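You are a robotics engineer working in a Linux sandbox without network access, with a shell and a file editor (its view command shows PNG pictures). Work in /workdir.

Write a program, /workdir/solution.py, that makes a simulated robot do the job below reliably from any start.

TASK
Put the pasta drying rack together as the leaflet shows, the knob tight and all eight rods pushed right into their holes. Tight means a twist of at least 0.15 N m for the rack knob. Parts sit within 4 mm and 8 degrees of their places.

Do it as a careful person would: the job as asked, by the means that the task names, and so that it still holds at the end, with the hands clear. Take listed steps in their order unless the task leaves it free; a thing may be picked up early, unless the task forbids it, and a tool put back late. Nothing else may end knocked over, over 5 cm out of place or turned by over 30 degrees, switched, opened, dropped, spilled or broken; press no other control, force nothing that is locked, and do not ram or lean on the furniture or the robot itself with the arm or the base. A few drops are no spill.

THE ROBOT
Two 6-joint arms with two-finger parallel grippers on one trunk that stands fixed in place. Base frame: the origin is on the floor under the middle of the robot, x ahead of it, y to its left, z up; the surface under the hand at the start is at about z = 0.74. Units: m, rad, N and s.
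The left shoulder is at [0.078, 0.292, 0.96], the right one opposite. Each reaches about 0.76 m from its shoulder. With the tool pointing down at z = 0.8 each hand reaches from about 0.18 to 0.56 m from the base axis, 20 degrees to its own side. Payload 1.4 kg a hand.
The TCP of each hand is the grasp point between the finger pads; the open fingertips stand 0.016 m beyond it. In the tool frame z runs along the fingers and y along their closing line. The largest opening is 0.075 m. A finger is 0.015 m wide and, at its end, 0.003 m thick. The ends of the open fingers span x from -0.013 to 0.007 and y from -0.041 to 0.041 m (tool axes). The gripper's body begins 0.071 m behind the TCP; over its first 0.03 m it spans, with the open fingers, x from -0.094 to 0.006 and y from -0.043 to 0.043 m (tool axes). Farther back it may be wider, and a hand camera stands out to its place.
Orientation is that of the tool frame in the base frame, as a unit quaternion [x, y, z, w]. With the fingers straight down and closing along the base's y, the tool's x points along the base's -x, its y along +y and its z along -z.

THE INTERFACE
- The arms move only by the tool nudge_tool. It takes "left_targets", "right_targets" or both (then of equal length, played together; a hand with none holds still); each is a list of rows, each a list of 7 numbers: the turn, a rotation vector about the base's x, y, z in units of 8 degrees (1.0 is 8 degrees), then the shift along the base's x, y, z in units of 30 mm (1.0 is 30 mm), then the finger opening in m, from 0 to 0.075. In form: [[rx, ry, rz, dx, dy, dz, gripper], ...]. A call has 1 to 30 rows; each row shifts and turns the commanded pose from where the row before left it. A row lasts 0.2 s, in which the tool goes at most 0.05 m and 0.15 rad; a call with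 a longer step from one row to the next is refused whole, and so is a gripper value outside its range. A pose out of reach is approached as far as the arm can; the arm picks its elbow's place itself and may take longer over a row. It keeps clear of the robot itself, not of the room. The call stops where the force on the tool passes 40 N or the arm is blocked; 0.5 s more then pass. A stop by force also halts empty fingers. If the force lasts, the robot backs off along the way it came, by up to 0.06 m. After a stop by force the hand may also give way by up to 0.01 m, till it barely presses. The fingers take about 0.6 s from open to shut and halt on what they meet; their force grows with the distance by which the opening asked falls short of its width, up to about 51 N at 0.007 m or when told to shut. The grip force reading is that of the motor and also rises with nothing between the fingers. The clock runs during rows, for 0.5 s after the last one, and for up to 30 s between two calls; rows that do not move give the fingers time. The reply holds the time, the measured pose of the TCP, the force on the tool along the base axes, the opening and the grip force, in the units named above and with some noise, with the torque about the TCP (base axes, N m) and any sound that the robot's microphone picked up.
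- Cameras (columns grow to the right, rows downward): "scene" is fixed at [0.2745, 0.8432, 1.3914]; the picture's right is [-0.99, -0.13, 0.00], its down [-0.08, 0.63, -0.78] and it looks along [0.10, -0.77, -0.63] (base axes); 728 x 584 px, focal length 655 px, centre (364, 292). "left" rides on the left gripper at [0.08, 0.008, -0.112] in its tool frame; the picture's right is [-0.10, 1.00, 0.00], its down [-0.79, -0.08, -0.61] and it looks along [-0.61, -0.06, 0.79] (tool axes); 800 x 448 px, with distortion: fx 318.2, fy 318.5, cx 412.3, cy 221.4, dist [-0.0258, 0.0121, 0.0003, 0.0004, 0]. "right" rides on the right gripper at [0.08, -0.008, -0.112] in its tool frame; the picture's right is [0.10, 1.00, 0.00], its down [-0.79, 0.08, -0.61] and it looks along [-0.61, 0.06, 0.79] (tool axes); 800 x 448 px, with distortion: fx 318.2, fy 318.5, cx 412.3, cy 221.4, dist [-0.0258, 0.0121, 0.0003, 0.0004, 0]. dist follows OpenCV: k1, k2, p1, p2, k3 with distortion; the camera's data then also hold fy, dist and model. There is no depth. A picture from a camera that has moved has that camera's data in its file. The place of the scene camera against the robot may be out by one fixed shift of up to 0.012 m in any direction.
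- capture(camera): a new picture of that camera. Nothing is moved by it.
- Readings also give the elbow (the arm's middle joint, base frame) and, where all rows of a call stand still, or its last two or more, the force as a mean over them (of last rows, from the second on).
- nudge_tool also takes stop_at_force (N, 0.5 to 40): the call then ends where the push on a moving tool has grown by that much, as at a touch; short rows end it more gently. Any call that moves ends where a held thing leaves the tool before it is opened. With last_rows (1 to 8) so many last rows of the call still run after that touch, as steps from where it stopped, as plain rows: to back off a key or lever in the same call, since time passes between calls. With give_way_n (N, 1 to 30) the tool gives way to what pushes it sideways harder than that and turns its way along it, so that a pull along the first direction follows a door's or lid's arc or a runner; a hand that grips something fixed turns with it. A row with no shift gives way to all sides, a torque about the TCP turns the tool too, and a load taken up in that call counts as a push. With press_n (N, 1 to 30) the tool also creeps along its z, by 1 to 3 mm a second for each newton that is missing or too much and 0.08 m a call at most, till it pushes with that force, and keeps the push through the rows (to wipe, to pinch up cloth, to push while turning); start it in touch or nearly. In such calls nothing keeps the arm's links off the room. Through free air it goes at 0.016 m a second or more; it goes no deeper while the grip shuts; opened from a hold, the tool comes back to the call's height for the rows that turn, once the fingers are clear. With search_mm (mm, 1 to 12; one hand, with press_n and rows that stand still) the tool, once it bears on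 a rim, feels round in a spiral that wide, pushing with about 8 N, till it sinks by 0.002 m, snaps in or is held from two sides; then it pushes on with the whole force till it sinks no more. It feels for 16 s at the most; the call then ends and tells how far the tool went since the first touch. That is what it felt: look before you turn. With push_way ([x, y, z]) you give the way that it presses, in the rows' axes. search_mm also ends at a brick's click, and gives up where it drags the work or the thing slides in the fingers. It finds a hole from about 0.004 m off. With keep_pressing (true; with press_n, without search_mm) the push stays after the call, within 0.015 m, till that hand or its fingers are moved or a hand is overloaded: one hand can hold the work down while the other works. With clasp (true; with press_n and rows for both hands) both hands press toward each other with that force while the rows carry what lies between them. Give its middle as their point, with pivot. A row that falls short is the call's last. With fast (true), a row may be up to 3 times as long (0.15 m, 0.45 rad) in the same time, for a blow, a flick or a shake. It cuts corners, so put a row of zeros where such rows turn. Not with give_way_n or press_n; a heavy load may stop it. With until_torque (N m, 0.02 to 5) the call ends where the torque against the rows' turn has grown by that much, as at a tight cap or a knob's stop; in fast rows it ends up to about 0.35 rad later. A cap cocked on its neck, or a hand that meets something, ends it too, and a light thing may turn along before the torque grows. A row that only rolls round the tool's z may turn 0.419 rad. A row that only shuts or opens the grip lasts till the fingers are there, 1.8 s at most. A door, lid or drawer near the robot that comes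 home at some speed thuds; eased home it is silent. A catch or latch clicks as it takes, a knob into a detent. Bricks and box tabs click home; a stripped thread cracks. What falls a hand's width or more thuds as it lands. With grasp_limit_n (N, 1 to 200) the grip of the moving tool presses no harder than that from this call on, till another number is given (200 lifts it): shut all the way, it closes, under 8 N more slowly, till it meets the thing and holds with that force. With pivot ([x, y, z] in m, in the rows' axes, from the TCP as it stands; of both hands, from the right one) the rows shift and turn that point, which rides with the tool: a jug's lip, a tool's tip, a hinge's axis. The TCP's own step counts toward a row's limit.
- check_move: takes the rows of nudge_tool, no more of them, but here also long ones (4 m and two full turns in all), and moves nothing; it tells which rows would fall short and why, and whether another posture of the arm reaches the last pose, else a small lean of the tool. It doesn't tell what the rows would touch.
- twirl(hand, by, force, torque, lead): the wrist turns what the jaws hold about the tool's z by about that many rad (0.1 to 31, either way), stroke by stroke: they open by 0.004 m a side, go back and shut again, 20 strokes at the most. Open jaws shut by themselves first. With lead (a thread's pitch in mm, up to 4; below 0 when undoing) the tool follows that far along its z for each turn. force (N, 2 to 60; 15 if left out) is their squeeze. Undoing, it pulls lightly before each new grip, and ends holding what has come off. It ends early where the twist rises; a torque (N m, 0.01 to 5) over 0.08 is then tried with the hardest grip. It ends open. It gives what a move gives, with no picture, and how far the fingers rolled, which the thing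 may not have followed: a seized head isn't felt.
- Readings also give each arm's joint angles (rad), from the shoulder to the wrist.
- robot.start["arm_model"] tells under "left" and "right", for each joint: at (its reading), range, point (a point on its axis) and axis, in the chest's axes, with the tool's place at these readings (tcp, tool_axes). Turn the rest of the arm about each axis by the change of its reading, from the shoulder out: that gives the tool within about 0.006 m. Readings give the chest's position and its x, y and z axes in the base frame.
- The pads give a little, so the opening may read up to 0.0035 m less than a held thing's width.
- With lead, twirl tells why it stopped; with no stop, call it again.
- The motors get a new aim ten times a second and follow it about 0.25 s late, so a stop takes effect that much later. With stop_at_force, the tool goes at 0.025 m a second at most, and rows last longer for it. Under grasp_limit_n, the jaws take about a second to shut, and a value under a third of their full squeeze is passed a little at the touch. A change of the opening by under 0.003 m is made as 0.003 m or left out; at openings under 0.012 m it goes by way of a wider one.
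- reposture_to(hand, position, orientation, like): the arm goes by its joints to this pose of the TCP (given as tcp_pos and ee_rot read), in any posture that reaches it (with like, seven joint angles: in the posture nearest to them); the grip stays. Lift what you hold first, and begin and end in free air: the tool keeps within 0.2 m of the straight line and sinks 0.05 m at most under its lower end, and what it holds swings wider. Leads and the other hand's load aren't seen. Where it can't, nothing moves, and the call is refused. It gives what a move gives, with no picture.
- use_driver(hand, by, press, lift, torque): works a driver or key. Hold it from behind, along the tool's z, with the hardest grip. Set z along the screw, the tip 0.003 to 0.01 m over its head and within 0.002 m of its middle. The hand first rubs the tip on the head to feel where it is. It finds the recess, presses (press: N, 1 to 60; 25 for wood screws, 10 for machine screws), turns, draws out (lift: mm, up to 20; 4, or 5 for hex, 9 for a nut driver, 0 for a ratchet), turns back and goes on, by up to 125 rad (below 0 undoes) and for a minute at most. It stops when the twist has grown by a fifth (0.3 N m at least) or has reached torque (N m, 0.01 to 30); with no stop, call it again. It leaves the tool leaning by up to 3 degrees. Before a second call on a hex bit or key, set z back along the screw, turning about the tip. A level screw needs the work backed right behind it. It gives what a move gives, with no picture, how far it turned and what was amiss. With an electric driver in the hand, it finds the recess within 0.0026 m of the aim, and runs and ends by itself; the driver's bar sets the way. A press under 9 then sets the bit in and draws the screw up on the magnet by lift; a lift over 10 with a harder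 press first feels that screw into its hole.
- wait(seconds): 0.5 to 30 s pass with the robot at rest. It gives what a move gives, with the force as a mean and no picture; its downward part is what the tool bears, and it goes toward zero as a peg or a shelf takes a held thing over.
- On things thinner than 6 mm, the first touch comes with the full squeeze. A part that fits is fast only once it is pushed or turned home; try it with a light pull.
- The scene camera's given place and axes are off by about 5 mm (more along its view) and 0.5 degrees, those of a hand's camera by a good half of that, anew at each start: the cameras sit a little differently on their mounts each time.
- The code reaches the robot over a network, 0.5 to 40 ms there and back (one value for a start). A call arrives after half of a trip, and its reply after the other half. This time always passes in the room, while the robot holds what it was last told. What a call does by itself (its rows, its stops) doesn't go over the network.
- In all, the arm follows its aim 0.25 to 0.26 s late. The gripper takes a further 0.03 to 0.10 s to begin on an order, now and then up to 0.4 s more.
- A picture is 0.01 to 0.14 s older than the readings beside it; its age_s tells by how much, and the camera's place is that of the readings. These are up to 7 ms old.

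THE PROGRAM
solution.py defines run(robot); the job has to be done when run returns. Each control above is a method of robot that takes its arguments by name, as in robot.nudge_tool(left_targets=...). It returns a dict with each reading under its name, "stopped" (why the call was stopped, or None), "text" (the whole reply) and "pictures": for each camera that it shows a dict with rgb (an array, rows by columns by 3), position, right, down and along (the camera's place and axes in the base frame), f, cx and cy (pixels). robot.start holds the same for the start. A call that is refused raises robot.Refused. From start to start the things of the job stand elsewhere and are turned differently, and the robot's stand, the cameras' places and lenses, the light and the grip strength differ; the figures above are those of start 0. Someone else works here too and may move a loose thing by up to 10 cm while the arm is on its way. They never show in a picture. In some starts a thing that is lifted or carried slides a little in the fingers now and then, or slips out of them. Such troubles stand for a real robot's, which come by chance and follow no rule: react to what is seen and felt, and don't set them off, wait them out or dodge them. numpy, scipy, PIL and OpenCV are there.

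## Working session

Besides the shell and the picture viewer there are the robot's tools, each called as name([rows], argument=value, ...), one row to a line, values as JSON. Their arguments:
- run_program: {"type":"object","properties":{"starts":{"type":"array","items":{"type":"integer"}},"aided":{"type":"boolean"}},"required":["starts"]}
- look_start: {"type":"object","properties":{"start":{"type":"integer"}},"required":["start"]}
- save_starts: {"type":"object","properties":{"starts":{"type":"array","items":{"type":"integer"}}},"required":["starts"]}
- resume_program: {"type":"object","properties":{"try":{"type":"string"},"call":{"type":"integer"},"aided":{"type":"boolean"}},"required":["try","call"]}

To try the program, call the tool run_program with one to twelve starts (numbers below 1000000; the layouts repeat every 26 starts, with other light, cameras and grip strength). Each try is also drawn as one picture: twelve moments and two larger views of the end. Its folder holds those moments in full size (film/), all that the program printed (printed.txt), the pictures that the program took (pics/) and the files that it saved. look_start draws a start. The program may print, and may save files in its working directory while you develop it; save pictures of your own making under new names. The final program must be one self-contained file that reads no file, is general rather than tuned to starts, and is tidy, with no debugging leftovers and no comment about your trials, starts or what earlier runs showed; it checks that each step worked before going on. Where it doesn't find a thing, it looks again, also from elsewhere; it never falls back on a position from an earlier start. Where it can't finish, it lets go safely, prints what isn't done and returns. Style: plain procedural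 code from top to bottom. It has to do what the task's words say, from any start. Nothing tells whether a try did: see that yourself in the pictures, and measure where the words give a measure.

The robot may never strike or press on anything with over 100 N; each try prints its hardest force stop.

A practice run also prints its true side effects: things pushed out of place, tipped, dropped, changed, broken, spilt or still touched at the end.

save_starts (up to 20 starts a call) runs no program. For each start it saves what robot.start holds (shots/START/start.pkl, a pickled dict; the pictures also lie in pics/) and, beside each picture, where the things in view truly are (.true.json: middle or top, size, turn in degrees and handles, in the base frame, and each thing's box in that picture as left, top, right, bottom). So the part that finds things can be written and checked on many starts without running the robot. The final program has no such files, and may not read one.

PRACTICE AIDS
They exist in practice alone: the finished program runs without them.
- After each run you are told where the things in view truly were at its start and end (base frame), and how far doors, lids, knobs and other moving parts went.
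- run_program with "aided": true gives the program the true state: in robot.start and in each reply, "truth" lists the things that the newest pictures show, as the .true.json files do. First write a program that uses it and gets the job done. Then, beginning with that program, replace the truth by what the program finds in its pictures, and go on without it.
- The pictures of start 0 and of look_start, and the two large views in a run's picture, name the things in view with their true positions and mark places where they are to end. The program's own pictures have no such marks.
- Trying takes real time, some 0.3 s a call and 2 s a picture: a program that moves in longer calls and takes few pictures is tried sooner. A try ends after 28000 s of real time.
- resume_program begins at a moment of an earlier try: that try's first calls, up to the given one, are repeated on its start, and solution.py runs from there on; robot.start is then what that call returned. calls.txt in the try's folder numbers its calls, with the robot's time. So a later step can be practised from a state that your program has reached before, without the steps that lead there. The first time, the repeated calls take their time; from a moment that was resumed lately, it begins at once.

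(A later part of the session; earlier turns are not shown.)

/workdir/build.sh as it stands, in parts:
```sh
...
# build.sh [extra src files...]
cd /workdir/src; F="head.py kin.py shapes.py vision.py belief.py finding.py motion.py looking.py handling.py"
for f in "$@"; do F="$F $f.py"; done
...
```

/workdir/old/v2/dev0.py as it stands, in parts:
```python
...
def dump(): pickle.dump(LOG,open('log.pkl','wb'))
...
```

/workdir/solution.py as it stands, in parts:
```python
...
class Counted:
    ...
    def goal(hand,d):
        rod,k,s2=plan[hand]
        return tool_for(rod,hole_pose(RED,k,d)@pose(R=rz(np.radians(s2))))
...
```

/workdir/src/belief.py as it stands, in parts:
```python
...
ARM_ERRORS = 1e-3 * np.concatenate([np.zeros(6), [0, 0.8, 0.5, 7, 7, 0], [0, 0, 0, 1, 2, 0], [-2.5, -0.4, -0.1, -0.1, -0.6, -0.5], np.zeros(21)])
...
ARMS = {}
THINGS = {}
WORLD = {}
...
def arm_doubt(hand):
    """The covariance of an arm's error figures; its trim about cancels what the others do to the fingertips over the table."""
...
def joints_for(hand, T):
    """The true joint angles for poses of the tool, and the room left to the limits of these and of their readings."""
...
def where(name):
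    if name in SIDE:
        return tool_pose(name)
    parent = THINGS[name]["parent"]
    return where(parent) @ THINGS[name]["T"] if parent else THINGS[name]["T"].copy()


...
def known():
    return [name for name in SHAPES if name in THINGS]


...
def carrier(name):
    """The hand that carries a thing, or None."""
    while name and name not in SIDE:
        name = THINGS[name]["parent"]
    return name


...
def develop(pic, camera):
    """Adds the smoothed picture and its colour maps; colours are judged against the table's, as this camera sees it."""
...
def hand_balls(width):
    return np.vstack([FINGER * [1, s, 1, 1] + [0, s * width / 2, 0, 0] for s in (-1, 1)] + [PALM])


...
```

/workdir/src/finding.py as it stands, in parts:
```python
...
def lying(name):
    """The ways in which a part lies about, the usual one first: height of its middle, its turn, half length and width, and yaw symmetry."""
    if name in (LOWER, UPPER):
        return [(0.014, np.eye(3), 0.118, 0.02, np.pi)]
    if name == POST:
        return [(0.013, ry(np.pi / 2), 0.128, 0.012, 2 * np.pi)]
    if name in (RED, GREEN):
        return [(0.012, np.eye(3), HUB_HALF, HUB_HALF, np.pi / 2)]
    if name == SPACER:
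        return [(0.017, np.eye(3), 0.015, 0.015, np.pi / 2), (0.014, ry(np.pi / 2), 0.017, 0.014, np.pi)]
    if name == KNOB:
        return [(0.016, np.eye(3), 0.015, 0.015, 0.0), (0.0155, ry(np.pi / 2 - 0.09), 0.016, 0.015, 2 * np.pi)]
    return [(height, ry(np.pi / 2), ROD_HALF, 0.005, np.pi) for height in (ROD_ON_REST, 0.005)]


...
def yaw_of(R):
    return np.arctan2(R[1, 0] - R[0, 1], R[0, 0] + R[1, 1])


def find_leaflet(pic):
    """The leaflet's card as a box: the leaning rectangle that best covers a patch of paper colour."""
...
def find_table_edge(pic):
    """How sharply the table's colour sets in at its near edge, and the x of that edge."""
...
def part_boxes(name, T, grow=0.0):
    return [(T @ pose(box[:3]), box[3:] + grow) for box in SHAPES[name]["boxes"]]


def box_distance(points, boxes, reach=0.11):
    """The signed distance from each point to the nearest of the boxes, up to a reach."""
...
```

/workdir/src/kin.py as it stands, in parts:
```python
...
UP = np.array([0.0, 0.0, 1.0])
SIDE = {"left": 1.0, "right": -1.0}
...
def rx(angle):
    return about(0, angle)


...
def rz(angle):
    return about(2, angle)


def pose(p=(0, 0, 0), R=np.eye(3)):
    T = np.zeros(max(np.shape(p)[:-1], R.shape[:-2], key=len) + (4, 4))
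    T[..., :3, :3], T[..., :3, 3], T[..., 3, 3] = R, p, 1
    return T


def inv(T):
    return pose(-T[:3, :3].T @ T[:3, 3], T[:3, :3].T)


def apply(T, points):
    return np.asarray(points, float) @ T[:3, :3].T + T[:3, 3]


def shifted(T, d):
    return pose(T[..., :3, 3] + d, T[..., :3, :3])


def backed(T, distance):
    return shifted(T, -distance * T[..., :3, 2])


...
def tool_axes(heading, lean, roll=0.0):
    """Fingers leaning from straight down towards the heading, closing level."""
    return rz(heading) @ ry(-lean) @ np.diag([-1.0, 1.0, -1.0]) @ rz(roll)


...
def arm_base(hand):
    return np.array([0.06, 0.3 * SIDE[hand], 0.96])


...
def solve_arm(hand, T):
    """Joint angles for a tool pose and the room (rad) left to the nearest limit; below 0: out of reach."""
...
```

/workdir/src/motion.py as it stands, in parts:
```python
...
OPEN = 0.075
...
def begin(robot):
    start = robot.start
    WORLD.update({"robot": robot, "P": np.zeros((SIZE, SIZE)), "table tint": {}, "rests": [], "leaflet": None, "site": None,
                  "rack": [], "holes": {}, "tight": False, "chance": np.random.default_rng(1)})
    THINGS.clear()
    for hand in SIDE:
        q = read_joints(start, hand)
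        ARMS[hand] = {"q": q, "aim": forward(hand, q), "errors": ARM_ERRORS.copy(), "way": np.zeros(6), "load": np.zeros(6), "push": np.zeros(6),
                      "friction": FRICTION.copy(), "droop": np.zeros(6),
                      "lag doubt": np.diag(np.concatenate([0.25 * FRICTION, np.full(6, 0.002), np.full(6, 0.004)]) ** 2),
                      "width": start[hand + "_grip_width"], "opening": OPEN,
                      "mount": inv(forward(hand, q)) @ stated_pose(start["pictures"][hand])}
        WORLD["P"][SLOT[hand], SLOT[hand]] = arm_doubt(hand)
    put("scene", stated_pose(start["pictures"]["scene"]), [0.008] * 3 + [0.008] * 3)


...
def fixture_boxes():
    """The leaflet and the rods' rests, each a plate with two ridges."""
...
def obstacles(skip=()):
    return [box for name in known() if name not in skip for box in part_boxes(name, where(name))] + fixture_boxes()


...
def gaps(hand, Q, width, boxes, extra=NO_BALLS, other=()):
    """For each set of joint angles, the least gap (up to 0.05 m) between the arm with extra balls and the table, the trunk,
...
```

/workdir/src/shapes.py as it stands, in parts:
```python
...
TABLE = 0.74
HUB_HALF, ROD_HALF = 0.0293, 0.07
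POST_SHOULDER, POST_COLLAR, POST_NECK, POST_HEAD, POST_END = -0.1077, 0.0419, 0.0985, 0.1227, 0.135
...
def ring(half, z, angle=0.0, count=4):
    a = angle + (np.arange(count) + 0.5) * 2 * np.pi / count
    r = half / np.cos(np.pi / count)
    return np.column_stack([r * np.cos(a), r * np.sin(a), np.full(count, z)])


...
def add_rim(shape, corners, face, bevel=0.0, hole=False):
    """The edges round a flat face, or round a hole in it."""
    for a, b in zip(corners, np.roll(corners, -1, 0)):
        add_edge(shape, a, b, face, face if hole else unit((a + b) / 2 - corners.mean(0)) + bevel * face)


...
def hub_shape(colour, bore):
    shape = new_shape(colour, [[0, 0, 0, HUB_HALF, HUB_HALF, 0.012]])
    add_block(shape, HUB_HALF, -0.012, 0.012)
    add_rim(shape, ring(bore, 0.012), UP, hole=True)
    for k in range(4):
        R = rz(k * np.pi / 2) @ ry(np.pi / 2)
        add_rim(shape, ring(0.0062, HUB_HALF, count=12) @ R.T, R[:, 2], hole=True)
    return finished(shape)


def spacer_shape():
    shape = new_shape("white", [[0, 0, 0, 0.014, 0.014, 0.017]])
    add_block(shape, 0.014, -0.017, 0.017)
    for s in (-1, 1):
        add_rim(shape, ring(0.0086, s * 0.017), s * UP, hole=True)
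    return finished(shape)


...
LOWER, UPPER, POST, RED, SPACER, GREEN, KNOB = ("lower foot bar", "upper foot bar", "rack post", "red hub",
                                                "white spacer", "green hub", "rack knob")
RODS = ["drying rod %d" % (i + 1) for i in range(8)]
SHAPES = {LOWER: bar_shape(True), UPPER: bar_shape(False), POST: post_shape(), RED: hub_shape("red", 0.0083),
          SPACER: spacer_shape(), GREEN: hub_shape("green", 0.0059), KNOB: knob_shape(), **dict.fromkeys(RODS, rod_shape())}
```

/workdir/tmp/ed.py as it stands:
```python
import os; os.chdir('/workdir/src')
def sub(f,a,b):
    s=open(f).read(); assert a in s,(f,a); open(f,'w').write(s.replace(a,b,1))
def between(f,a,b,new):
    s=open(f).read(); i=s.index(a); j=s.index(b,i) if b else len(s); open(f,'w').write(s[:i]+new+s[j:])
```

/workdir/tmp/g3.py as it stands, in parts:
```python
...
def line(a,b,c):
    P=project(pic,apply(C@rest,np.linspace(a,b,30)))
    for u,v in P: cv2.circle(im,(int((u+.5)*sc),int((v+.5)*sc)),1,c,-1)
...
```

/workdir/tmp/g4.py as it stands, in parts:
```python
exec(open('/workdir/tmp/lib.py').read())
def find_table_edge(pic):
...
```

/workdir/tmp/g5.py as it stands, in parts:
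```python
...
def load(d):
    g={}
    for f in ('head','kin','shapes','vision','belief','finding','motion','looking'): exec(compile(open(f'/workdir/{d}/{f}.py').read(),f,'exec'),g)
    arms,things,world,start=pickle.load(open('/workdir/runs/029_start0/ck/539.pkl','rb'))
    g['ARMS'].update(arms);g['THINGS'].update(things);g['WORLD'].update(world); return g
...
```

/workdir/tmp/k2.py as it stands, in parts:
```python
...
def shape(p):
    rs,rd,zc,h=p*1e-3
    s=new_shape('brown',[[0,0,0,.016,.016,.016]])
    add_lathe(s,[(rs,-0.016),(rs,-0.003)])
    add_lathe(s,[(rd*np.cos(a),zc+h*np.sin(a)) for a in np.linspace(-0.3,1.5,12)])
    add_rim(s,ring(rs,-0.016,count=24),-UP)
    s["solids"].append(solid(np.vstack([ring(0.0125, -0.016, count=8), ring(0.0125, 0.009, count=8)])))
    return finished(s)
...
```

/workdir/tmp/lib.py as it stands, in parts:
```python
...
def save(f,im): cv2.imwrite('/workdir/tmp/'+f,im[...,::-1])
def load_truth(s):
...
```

```bash
cd /workdir; for i in 3 4 5 6 7 8 9 10; do echo "#### x$i"; cat old/v2/x$i.py; done
```

```text
#### x3
def run(robot):
    robot=Counted(robot)
    resume(robot,'/workdir/runs/007_start0/ck/073.pkl')
    hand_over(UPPER,LOWER)
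    name=POST
    hand,S=bring(name)
    align(hand,name,S,STROKE[name]+0.003,np.array([0,0,-POST_END])); checkpoint()
    descend(hand,name,S,STROKE[name]+0.003,-0.016,0.004)
    look(OTHER[hand],[name,UPPER,LOWER]); log('other',rel(name,S)); checkpoint()
    follow({hand:[ARMS[hand]['q']]},False)
    let_go(hand,name); loosen(name,[.002,.002,.002,.02,.02,.02]); loosen(LOWER,[.002,.002,0,0,0,.02]); look(OTHER[hand],[name,UPPER,LOWER]); log('lies',rel(name,S)); look(hand,[name]); log('lies',rel(name,S)); checkpoint()
#### x4
def wobble():
    loosen(LOWER,[.002,.002,0,0,0,.01]); loosen(POST,[.0002,.0002,.0002,.012,.012,.012],pose(apply(where(POST),[0,0,-.12])))

def lower(hand,name,S,h):
    go_straight(hand,tool_for(name,seat_pose(name,S,h)),0.1,False); log('want %.1f'%(h*1e3),rel(name,S),DEV['reply'][hand+'_wrist_force'])

def run(robot):
    robot=Counted(robot)
    resume(robot,'/workdir/runs/010_start0/ck/118.pkl')
    T=where(POST); S=min(symmetries(POST),key=lambda S:np.linalg.norm(turn_vector(inv(seat_pose(POST,S,0))@T)))
    put(POST,SEAT[POST][1]@S,[0]*6,UPPER); wobble(); loosen(LOWER,[.008,.008,0,0,0,.03])
    look('right',[POST,UPPER,LOWER]); log(show(where(LOWER)),rel(POST,S))
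    for name in (RED,SPACER,GREEN):
        hand,S=bring(name)
        head=STROKE[name]-0.0123
        align(hand,name,S,head+0.003,np.array([0,0,-0.012])); checkpoint()
        for h in [head-0.005]+([head-0.0242+0.003,head-0.0242-0.005,head-0.0242-0.02] if name!=GREEN else [])+[0.0]:
            lower(hand,name,S,h)
            if (inv(seat_pose(name,S,h))@where(name))[2,3]>0.003:
                wobble(); look(OTHER[hand],[name,POST]); look(hand,[name,POST]); log('stuck',rel(name,S)); checkpoint(); return
        let_go(hand,name,POST); wobble(); loosen(name,[.001,.001,.003,.02,.02,.02]); look(OTHER[hand],[name,POST]); log('lies',rel(name,S)); look(hand,[name,POST]); log('lies',rel(name,S)); checkpoint()
#### x5
def run(robot):
    robot=Counted(robot)
    resume(robot,'/workdir/runs/011_start0/ck/122_m.pkl')
    out=[]
    def burst(tag):
        for pause in (0,0.55,0.55,0.75,1.5,2.0):
            time.sleep(pause)
            r=robot.capture(camera='left'); out.append((tag,pause,r['pictures']['left'],ARMS['left']['q'].copy(),ARMS['left']['aim'].copy()))
        r=ask('wait',seconds=.5); log(tag,ARMS['left']['q'].round(3).tolist(),(1e3*(ARMS['left']['aim']-ARMS['left']['q'])).round())
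        checkpoint('_'+tag); pickle.dump(out,open('burst.pkl','wb'))
    ask('wait',seconds=3)
    ARMS['left']['lag'][:,0]=[0,-.005,0,-.005,0,0]; ARMS['left']['lag'][:,1]=FRICTION
    H=tool_pose('left')
    follow({'left':straight_rows('left',shifted(H,[0,0,.05]),.5)},False); ask('wait',seconds=3)
    A=pose([.36,.2,1.0],tool_axes(-.3,.15))
    def fo(Q):
        try: follow({'left':Q},False)
        except Setback as e: log(e,'wanted',Q[-1].round(3).tolist(),'\n',DEV['reply']['text'])
    def tr(T): fo(timed('left',route('left',reached('left',[T])[0])))
    def jm(d): fo(timed('left',joint_line([ARMS['left']['q'],ARMS['left']['q']+d])))
    tr(A); burst('toA')
    jm(np.array([0,0,0,0,0,.9])); burst('j6')
    jm(np.array([0,0,0,0,0,-.9])); 
    jm(np.array([0,0,0,-.6,0,0])); burst('j4-')
    jm(np.array([0,0,0,.6,0,0])); burst('j4+')
    jm(np.array([-.4,0,0,0,0,0])); burst('j1')
    tr(pose([.55,.25,.86],tool_axes(-.5,.7))); burst('far')
    follow({'left':straight_rows('left',shifted(tool_pose('left'),[0,0,-.03]),.25)},False); burst('down30')
    tr(A); burst('toA2')
    JOINT_STEP[:]=9
    tr(pose([.55,.25,.86],tool_axes(-.5,.7))); burst('farfast')
    tr(A); burst('toAfast')
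    pickle.dump(out,open('burst.pkl','wb'))
#### x6
def run(robot):
    robot=Counted(robot)
    resume(robot,'/workdir/runs/011_start0/ck/119_m.pkl')
    look('right',[POST,UPPER,LOWER]); 
    out=[]; rng=np.random.default_rng(3)
    def go(h,q):
        before=ARMS[h]['q'][2]
        try: follow({h:timed(h,route(h,q),0.6 if min(before,q[2])<1 else 1)},False)
        except Setback as e: log(e)
        ask('wait',seconds=3.0 if min(before,q[2])<1.0 else 0.5)
    for h in ('left','right'):
        stand_back(OTHER[h]); around=surroundings(h); C=[]
        while len(C)<44:
            point=where(rng.choice([POST,LOWER,LOWER,RED,KNOB,SPACER]))[:3,3]+rng.normal(0,.03,3)
            towards=np.arctan2(*(point-arm_base(h))[1::-1])
            R=tool_axes(towards+rng.uniform(-1.4,1.4),rng.uniform(-.3,1.5),rng.uniform(-1,1)*rng.choice([.2,1.5]))
            T=pose(point-R@(ARMS[h]['mount'][:3,3]+rng.uniform(.16,.33)*unit([-.6,0,.8])),R)
            q,room=rough_joints(h,T)
            if room<.04 or q[2]<.55 or (len(C)<12)!=(q[2]<1.05) or gaps(h,[q],OPEN,around)[0]<.04: continue
            if sum(s>3 for s in seen_from(h,q,[POST,LOWER,UPPER,RED,KNOB,SPACER],point))<3: continue
            C.append(q)
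        while C:
            q=C.pop(int(np.argmin([np.abs(c-ARMS[h]['q']).max() for c in C])))
            go(h,q); r=robot.capture(camera=h); out.append((h,ARMS[h]['q'].copy(),ARMS[h]['way'].copy(),ARMS[h]['aim'].copy(),ARMS[OTHER[h]]['q'].copy(),r['pictures'][h]))
            log(h,ARMS[h]['q'])
        pickle.dump(out,open('cal.pkl','wb')); checkpoint()
#### x7

def run(robot):
    robot=Counted(robot)
    begin(robot)
    survey(); report(); checkpoint()
    shift(GREEN,pose([0.30,-0.38,0.752],rz(-.3)))
    shift(LOWER,pose([0.40,0.03,0.754],rz(np.radians(45))))
    name=UPPER
    hand,S=bring(name)
    align(hand,name,S,STROKE[name]+0.003,np.zeros(3)); checkpoint()
    for h in (0.008,0.0): lower(hand,name,S,h)
    let_go(hand,name,LOWER); loosen(name,[.002,.002,.002,.02,.02,.02]); loosen(LOWER,[.002,.002,0,0,0,.02]); look(hand,[name,LOWER]); log('lies',rel(name,S)); checkpoint()
    name=POST
    hand,S=bring(name)
    align(hand,name,S,STROKE[name]+0.003,np.array([0,0,-POST_END])); checkpoint()
    for h in (0.02,0.01,0.002):
        if lower(hand,name,S,h)>0.003: break
    let_go(hand,name,UPPER); loosen(name,[.001,.001,.005,.02,.02,.02],where(UPPER)); loosen(LOWER,[.002,.002,0,0,0,.02]); look(OTHER[hand],[name,UPPER,LOWER]); log('lies',rel(name,S)); checkpoint()
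    report()
#### x8

def run(robot):
    robot=Counted(robot)
    resume(robot,'/workdir/runs/019_start0/ck/096.pkl')
    for name in (RED,SPACER,GREEN):
        hand,S=bring(name)
        head=STROKE[name]-0.0123
        align(hand,name,S,head+0.003,np.array([0,0,-0.012])); checkpoint()
        for h in [head-0.005]+([head-0.0242+0.003,head-0.0242-0.005,head-0.0242-0.02] if name!=GREEN else [])+[0.001]:
            if lower(hand,name,S,h)>0.003:
                wobble(); look(OTHER[hand],[name,POST]); look(hand,[name,POST]); log('stuck',rel(name,S)); checkpoint(); return
        let_go(hand,name,POST); wobble(); loosen(name,[.001,.001,.003,.02,.02,.02]); look(OTHER[hand],[name,POST]); log('lies',rel(name,S)); look(hand,[name,POST]); log('lies',rel(name,S)); checkpoint()
#### x9

def run(robot):
    robot=Counted(robot)
    resume(robot,'/workdir/runs/021_start0/ck/241_m.pkl')
    name,hand=RED,'left'
    S=nearest_symmetry(name)
    for name in (RED,SPACER,GREEN):
        head=STROKE[name]-0.0123
        if name!=RED:
            hand,S=bring(name)
            tip=np.array([0,0,-SHAPES[name]['boxes'][0,5]])
            coming=[joints_for(hand,tool_for(name,seat_pose(name,S,0)))[0]]
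            loosen(name,[.001,.0002,.001,.003,.01,.003],tool_pose(hand)); look(hand,[name,POST])
            watch(OTHER[hand],[name,POST],apply(where(POST),[0,0,POST_HEAD]),tilts=(55,70),coming=coming,avoid=camera_state({'camera':hand})[0][:3,3])
            for h in (None,head+0.008):
                if h: lower(hand,name,S,h)
                look(OTHER[hand],[name,POST]); a=rel(name,S); look(hand,[name,POST]); log('seen',a,rel(name,S))
            checkpoint()
        if not slide_on(hand,name,S,[head-0.005]+([head-0.0242+0.003,head-0.0242-0.005,head-0.0242-0.02] if name!=GREEN else [])+[0.001]): return
        checkpoint()
        let_go(hand,name,POST); wobble(); loosen(name,[.001,.001,.003,.02,.02,.02]); look(OTHER[hand],[name,POST]); log('lies',rel(name,S)); look(hand,[name,POST]); log('lies',rel(name,S)); checkpoint()
#### x10

def run(robot):
    robot=Counted(robot)
    resume(robot,'/workdir/runs/027_start0/ck/481_m.pkl')
    name,hand=KNOB,'right'
    G=pose([0,0,0.003],tool_axes(0,np.radians(48)))
    radial=np.arctan2(*(where(POST)[:3,3]-arm_base(hand))[1::-1])
    loosen(LOWER,[.003,.003,0,0,0,.04]); look(hand,[name,GREEN,POST,RED,SPACER])
    hold_foot('left')
    put(name,SEAT[name][1],[.0002,.0002,.0003,.003,.003,0],POST); sway(.004); look(hand,[name,GREEN,POST,RED]); checkpoint()
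    A=np.radians(52)
    for k in range(3):
        axis=pose(where(name)[:3,3]); T=axis@pose(R=rz(radial))@G
        now=np.arctan2(tool_pose(hand)[1,2],tool_pose(hand)[0,2])-radial
        if k: follow({hand:arc_rows(hand,T,axis,now,A)})
        else: go_straight(hand,swung(T,axis,A))
        grip(hand,0); w=ARMS[hand]['width']
        for a in np.linspace(A,-A,14)[:-1]:
            follow({hand:arc_rows(hand,T,axis,a,a-A/6.5)},False); 
            log('felt %.0f %.1f'%(np.degrees(a-A/6.5),np.degrees(np.arctan2(tool_pose(hand)[1,2],tool_pose(hand)[0,2])-radial)),w,felt(hand)[0],DEV['reply'][hand+'_moment'],felt('left')[0])
            if DEV['reply'][hand+'_moment'][2]>1.0 or 'crack' in DEV['reply']['text']: return
        grip(hand,0.046); sway(.004); loosen(LOWER,[.002,.002,0,0,0,.04]); look('left',[LOWER,UPPER,POST]); look(hand,[name,GREEN,POST,RED]); log(show(where(LOWER)),show(where(POST)))
```

View /workdir/start0/pics/000_scene.png

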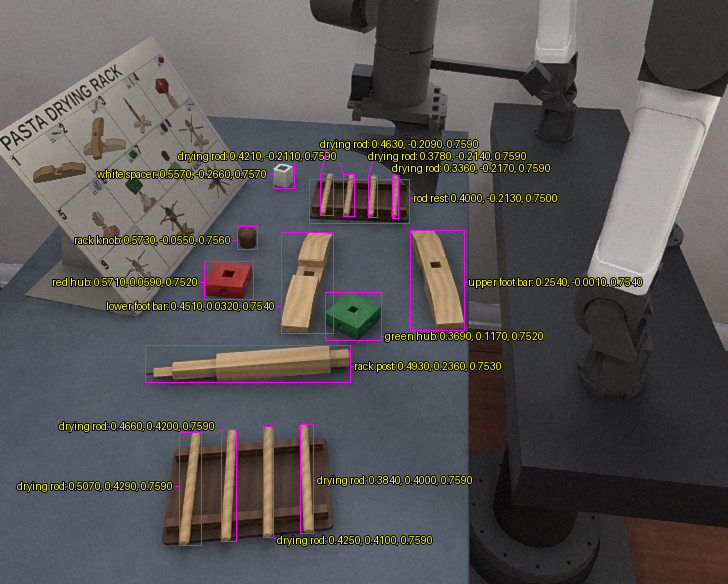

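```bash
cd /workdir; cat > src/handling.py <<'EOF'


# ---------------------------------------------------------------- choosing how to hold a part

STACK = [LOWER, UPPER, POST, RED, SPACER, GREEN, KNOB]
WIDTH = {LOWER: 0.04, UPPER: 0.04, POST: 0.026, RED: 0.0586, GREEN: 0.0586, SPACER: 0.028, KNOB: 0.031, **dict.fromkeys(RODS, 0.01)}
SEAT = {UPPER: (LOWER, pose(R=rz(np.pi / 2))), POST: (UPPER, pose([0, 0, 0.014 - POST_SHOULDER])),
        RED: (POST, pose([0, 0, POST_COLLAR + 0.012])), SPACER: (POST, pose([0, 0, POST_COLLAR + 0.041])),
        GREEN: (POST, pose([0, 0, POST_COLLAR + 0.07], rz(np.pi / 4))), KNOB: (POST, pose([0, 0, POST_COLLAR + 0.098]))}
HOVER = {LOWER: 0.035, UPPER: 0.034, POST: 0.046, RED: 0.111, SPACER: 0.087, GREEN: 0.053, KNOB: 0.029}
LIFT = 0.035 * UP
FOOT_RADIUS = 0.122


@lru_cache(maxsize=None)
def symmetries(name):
    """The turns after which a part looks the same."""
    count = 2 if name in (LOWER, UPPER) else 36 if name in RODS + [KNOB] else 4
    turns = rz(2 * np.pi * np.arange(count) / count)
    return pose(R=np.vstack([turns, turns @ rx(np.pi)]) if name in RODS + [RED, SPACER, GREEN] else turns)


def nearest_turn(name, T):
    """Of the poses in which a part looks as it does in T, the one nearest to how it lies."""
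    poses, R = T @ symmetries(name), where(name)[:3, :3]
    T = poses[(poses[:, :3, :3] * R).sum((1, 2)).argmax()]
    return T @ pose(R=rz(yaw_of(T[:3, :3].T @ R))) if name in RODS + [KNOB] else T


def approach_opening(name):
    return min(OPEN, WIDTH[name] + 0.02)


@lru_cache(maxsize=None)
def grasps(name):
    """The tool's poses in a part's frame at which the part can be held, and their costs.

    A spot gives the TCP's place along the part, how far below its middle the fingertips reach, the tool's heading and a cost."""
    height, R = lying(name)[0][:2]
    deep = height - 0.0035
    if name in (LOWER, UPPER):
        spots, leans, best = [(-0.042, deep, 0, 0), (0.042, deep, 0, 0), (-0.065, deep, 0, 1), (-0.09, deep, 0, 3)], range(-14, 57, 7), 21
    elif name == POST:
        spots = [(x, deep, heading, abs(x) * 12) for x in (-0.06, -0.03, -0.012, 0.005, 0.022) for heading in (0, np.pi)]
        leans, best = range(-30, 51, 5), -10
    elif name in RODS:
        spots, leans, best = [(-0.025, 0.009, 0, 0), (-0.025, 0.006, 0, 0.4), (-0.025, 0.003, 0, 1.5)], range(0, 56, 5), 18
    else:
        spots = [(-x * (0.028 if name in (RED, GREEN) else 0.015 if name == SPACER else 0.01), deep, 0, 2.5 * x * x) for x in (0, 0.5, 1)]
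        leans, best = [*range(-8, 69, 4), 80, 90], 44
    found = []
    for (x, depth, heading, cost), lean in product(spots, np.radians(leans)):
        rise = max(0.016 * np.cos(lean) + 0.006 * abs(np.sin(lean)) - depth, 0.003 * (name == KNOB))
        G, balls = pose(R=R.T) @ pose([x, 0, rise], tool_axes(heading, lean)), hand_balls(approach_opening(name))
        if (box_distance(apply(G, balls[:, :3]), part_boxes(name, np.eye(4))) - balls[:, 3]).min() > 0.002:
            found.append((G, cost + ((np.degrees(lean) - best) / (16 if name in RODS else 30)) ** 2))
    return tuple(np.array(column) for column in zip(*found))


def hold_costs(hand, name, T, way, boxes):
    """The cost of holding a part at each of the tool's poses: the hand comes or goes along its fingers, and moves with the part along a way."""
    costs = np.full(T.shape[:-2], np.inf)
    usable = (T[..., 2, 2] < 0.4) & (solve_arm(hand, T)[1] > -0.25)
    if usable.any():
        T = T[usable]
        Q, room = joints_for(hand, np.stack([T, backed(T, 0.025), backed(T, 0.055), shifted(T, way / 2), shifted(T, way)], 1))
        room, gap = room.min(1), np.zeros(len(T))
        if room.max() > 0.035:
            gap[room > 0.035] = gaps(hand, Q[room > 0.035], approach_opening(name), boxes).min(1)
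        strain = 0.006 / np.maximum(room, 0.035) ** 2 + 0.3 * (Q[:, 0, 4] - np.pi / 2) ** 2 + 1.5 * T[:, 2, 1] ** 2
        costs[usable] = np.where(gap > 0.001, strain + 400 * np.maximum(0.003 - gap, 0), np.inf)
    return costs


def grasp_costs(hand, name, poses, way, boxes, among=slice(None)):
    """For each grasp, the least cost of holding a part at one of the poses, and that pose."""
    costs = hold_costs(hand, name, poses[:, None] @ grasps(name)[0][among], way, boxes)
    return costs.min(0), poses[costs.argmin(0)]


def pick_costs(hand, name, boxes):
    costs, poses = grasp_costs(hand, name, where(name) @ symmetries(name), way_out(name), boxes)
    return costs + grasps(name)[1] + WORLD["chance"].uniform(0, WORLD["failures"] * 0.5, len(costs)), poses


def seat(name):
    """The pose in which a part belongs: on the part under it or, before that one is in place, over the site."""
    if name == LOWER:
        return WORLD["site"]
    under, T = SEAT[name]
    return (where(under) if under in WORLD["rack"] else seat(under)) @ T


def way_out(name):
    """The straight move that takes a part clear of what it lies on or sits in."""
    T = where(name)
    if name in SEAT and WORLD["rack"]:
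        off = T[:3, 3] - seat(name)[:3, 3]
        if np.hypot(off[0], off[1]) < 0.015 and abs(T[2, 2]) > 0.9:
            return max(HOVER[name] - off[2], 0.005) * UP
    if name in RODS and RED in WORLD["rack"] and T[2, 3] > TABLE + 0.12:
        off = T[:3, 3] - where(RED)[:3, 3]
        return -np.clip(0.12 - np.hypot(off[0], off[1]), 0.005, 0.04) * T[:3, 2]
    return LIFT


def job_of(name):
    """Where a part of the stack has to go: its goals, the way back from them, what stands about by then, and the hands that may do it."""
    before = [part for part in STACK[:STACK.index(name)] if part not in WORLD["rack"]]
    boxes = obstacles(before + [name]) + [box for part in before for box in part_boxes(part, seat(part))]
    return {"goals": seat(name) @ symmetries(name), "way": HOVER[name] * UP, "boxes": boxes, "hands": list(SIDE)}


def spot_job(name, T):
    return {"goals": T @ symmetries(name), "way": LIFT, "boxes": obstacles([name]), "hands": list(SIDE)}


def goal_costs(hand, name, job):
    return grasp_costs(hand, name, job["goals"], job["way"], job["boxes"])


def plan_transfer(name, job):
    """The best way to take a part from where it lies to a goal: the cost, the hand, the grasp and the part's pose for it."""
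    plans = []
    for hand in job["hands"]:
        costs, poses = pick_costs(hand, name, job["boxes"])
        costs = costs + goal_costs(hand, name, job)[0]
        plans.append((costs.min(), hand, grasps(name)[0][costs.argmin()], poses[costs.argmin()]))
    return min(plans, key=lambda plan: plan[0])


def foot_boxes(angles=(0, np.pi / 2)):
    return [box for angle in angles for box in part_boxes(LOWER, WORLD["site"] @ pose(R=rz(angle)))]


def free_places(name):
    """Poses in which a part could be put down clear of everything and of the rack's site, each with a cost, the best first."""
    height, R, _, _, period = lying(name)[-1 if name in RODS else 0]
    edge, low, high = WORLD["table"]
    chance, balls = WORLD["chance"], SHAPES[name]["balls"]
    spots = chance.uniform([max(edge + 0.03, 0.24), low, TABLE + height], [0.68, high, TABLE + height], (6000, 3))
    poses = pose(spots, rz(chance.uniform(0, period, len(spots))) @ R)
    centres = balls[:, :3] @ poses[:, :3, :3].swapaxes(1, 2) + spots[:, None]
    boxes = obstacles([name]) + foot_boxes(np.arange(12) * np.pi / 12 if name in RODS else (0, np.pi / 2))
    gap = (box_distance(centres, boxes) - balls[:, 3]).min(1)
    beyond = np.maximum(edge - centres[..., 0], np.maximum(low - centres[..., 1], centres[..., 1] - high)).max(1)
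    costs = 2 * np.linalg.norm(spots - where(name)[:3, 3], axis=1) + 40 * np.maximum(0.04 - gap, 0) + 20 * np.maximum(beyond + 0.02, 0)
    good = np.flatnonzero((gap > 0.014) & (beyond < 0.03))
    return [(costs[i], poses[i]) for i in good[np.argsort(costs[good])]]


def plan_detour(name, job):
    """The cost and the pose of a place on the table to which a part can be taken, and from which it can best be taken on to a goal."""
    boxes, own = obstacles([name]), grasps(name)[1]
    if carrier(name):
        firsts = {}
    else:
        firsts = {hand: pick_costs(hand, name, boxes)[0] for hand in SIDE}
    lasts = {hand: goal_costs(hand, name, job)[0] + own for hand in job["hands"]}

    def leg(T, ends, boxes):
        least = np.inf
        for hand, costs in ends.items():
            among = np.argsort(costs)[:12]
            among = among[np.isfinite(costs[among])]
            if len(among):
                least = min(least, (grasp_costs(hand, name, T @ symmetries(name), LIFT, boxes, among)[0] + costs[among]).min())
        return least

    floor = min(costs.min() for costs in firsts.values()) if firsts else 0.0
    best, places = (np.inf, None), free_places(name)
    for cost, T in places[:100] + places[100::max(1, len(places) // 300)] if np.isfinite(floor) else ():
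        if cost + floor < best[0] - 0.7:
            cost += min(leg(T, lasts, job["boxes"]), 12)
            if cost + floor < best[0]:
                cost += leg(T, firsts, boxes) if firsts else held_cost(name, spot_job(name, T))[0]
                best = min(best, (cost, T), key=lambda option: option[0])
    return best


def tool_for(name, T):
    """The tool's pose at which the part that it holds lies at T."""
    return T @ inv(THINGS[name]["T"])


def held_cost(name, job):
    """The cost of taking a part to a goal as it is held, and that goal."""
    costs = hold_costs(carrier(name), name, tool_for(name, job["goals"]), job["way"], job["boxes"])
    return costs.min() if carrier(name) in job["hands"] else np.inf, job["goals"][costs.argmin()]
EOF
cat > tmp/e.py <<'EOF'
exec(open('/workdir/tmp/ed.py').read())
sub('shapes.py','''    add_rim(shape, ring(bore, 0.012), UP, hole=True)
''','''    for s in (-1, 1):
        add_rim(shape, ring(bore, s * 0.012), s * UP, hole=True)
''')
sub('finding.py','''        return [(0.012, np.eye(3), HUB_HALF, HUB_HALF, np.pi / 2)]''','''        return [(0.012, np.eye(3), HUB_HALF, HUB_HALF, np.pi / 2), (HUB_HALF, rx(np.pi / 2), HUB_HALF, 0.014, np.pi)]''')
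sub('motion.py','''"tight": False, "chance"''','''"tight": False, "failures": 0, "chance"''')
EOF
python3 tmp/e.py
cat > tmp/topview.py <<'EOF'
exec(open('/workdir/tmp/lib.py').read())
def px(p): return (int(400-p[1]*600),int(520-(p[0]-0.1)*600))
COL={'red':(220,30,30),'green':(30,170,30),'white':(150,150,255),'brown':(110,60,20),'wood':(220,170,90)}
def poly(im,T,half,c,th=-1):
    P=apply(T,np.array(list(product((-1,1),repeat=3)))*half)[:,:2]; P=P[ConvexHull(P).vertices]
    cv2.polylines(im,[np.array([px(p) for p in P])],True,c,1) if th>0 else cv2.fillPoly(im,[np.array([px(p) for p in P])],c)
def top(title):
    im=np.full((520,800,3),255,np.uint8)
    for h in SIDE:
        for r in (.48,.675): cv2.circle(im,px(arm_base(h)),int(r*600),(200,200,200),1)
    for T,half in fixture_boxes(): poly(im,T,half,(120,120,120),1)
    e,lo,hi=WORLD['table']; cv2.line(im,px((e,lo)),px((e,hi)),(0,0,0),2)
    for n in known():
        for T,half in part_boxes(n,where(n)): poly(im,T,half,COL[SHAPES[n]['colour']])
        if n in (LOWER,UPPER,POST): cv2.putText(im,n[:1].upper() if n!=POST else 'P',px(apply(where(n),[0,0,.12*(n==POST)])),0,.8,(0,0,0),2)
    if WORLD['site'] is not None:
        for T,half in foot_boxes(): poly(im,T,half,(0,0,255),1)
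        cv2.circle(im,px(WORLD['site'][:3,3]),int(.122*600),(0,0,255),1)
    cv2.putText(im,title,(5,25),0,.9,(0,0,0),2)
    return im
def load_layout(s,seed=None):
    st,TR=load_truth(s)
    try: cache=pickle.load(open('/workdir/tmp/layouts.pkl','rb'))
    except Exception: cache={}
    if s not in cache:
        pic=develop(st['pictures']['scene'],'scene'); cache[s]=find_leaflet(pic)[1],find_table_edge(pic)[1]; pickle.dump(cache,open('/workdir/tmp/layouts.pkl','wb'))
    WORLD['leaflet']=cache[s][0]
    places=np.array([where(name)[:3,3] for name in known()])
    WORLD['table']=min(cache[s][1],places[:,0].min()),places[:,1].min()-.06,places[:,1].max()+.06
    if seed is not None:
        rng=np.random.default_rng(seed*100+s)
        for h in SIDE: ARMS[h]['errors']=rng.multivariate_normal(ARM_ERRORS,arm_doubt(h))
def sheet(ims,cols,f,sc=0.6):
    ims=ims+[ims[0]*0+255]*(-len(ims)%cols)
    save(f,cv2.resize(np.vstack([np.hstack(ims[i:i+cols]) for i in range(0,len(ims),cols)]),None,fx=sc,fy=sc,interpolation=cv2.INTER_AREA))
EOF
cat > tmp/u1.py <<'EOF'
exec(open('/workdir/tmp/topview.py').read())
print({n:len(grasps(n)[0]) for n in STACK+RODS[:1]})
ims=[]
for s in range(26):
    out={}
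    t0=time.time()
    for seed in (None,1,2,3):
        load_layout(s,seed)
        for n in known():
            c=min(pick_costs(h,n,obstacles([n]))[0].min() for h in SIDE)
            out.setdefault(n,[]).append(c)
    print(s,'%.1fs'%(time.time()-t0),*['%s %.3f %s'%(n.split()[0 if n not in RODS+[POST,KNOB] else -1],min(np.linalg.norm((where(n)[:3,3]-arm_base(h))[:2]) for h in SIDE),np.round(c,1)) for n,c in out.items() if max(c)>4],flush=True)
    ims.append(top(str(s)))
sheet(ims[:13],4,'m0.png',.5); sheet(ims[13:],4,'m1.png',.5)
EOF
OMP_NUM_THREADS=1 python3 tmp/u1.py
```

```text
{'lower foot bar': 41, 'upper foot bar': 41, 'rack post': 157, 'red hub': 66, 'white spacer': 66, 'green hub': 66, 'rack knob': 66, 'drying rod 1': 36}
0 3.8s
1 3.2s
2 2.2s
3 2.7s
4 2.3s white 0.635 [0.9 0.9 inf 1.6] green 0.632 [1.  1.3 inf 1. ]
5 2.5s green 0.692 [4.2 2.7 inf inf]
6 2.5s red 0.614 [0.8 0.8 inf inf] green 0.640 [0.4 inf inf 0.3]
7 2.4s green 0.694 [inf inf inf inf]
8 2.4s
9 2.4s white 0.687 [inf inf inf inf]
10 2.6s
11 2.5s
12 2.6s
13 2.1s white 0.684 [inf inf inf inf] knob 0.684 [inf inf inf inf]
14 2.8s
15 2.4s lower 0.569 [inf inf inf inf] white 0.645 [inf inf inf inf] knob 0.689 [inf inf inf inf]
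16 2.6s
17 2.9s
18 2.9s
19 2.4s white 0.727 [inf inf inf inf] green 0.685 [inf inf inf inf]
20 2.3s lower 0.669 [inf 6.4 6.3 inf] knob 0.636 [0.2 inf 0.2 3.1]
21 3.3s green 0.676 [3.4 3.  inf 3.3]
22 3.5s
23 2.7s
24 2.4s
25 3.1s
```

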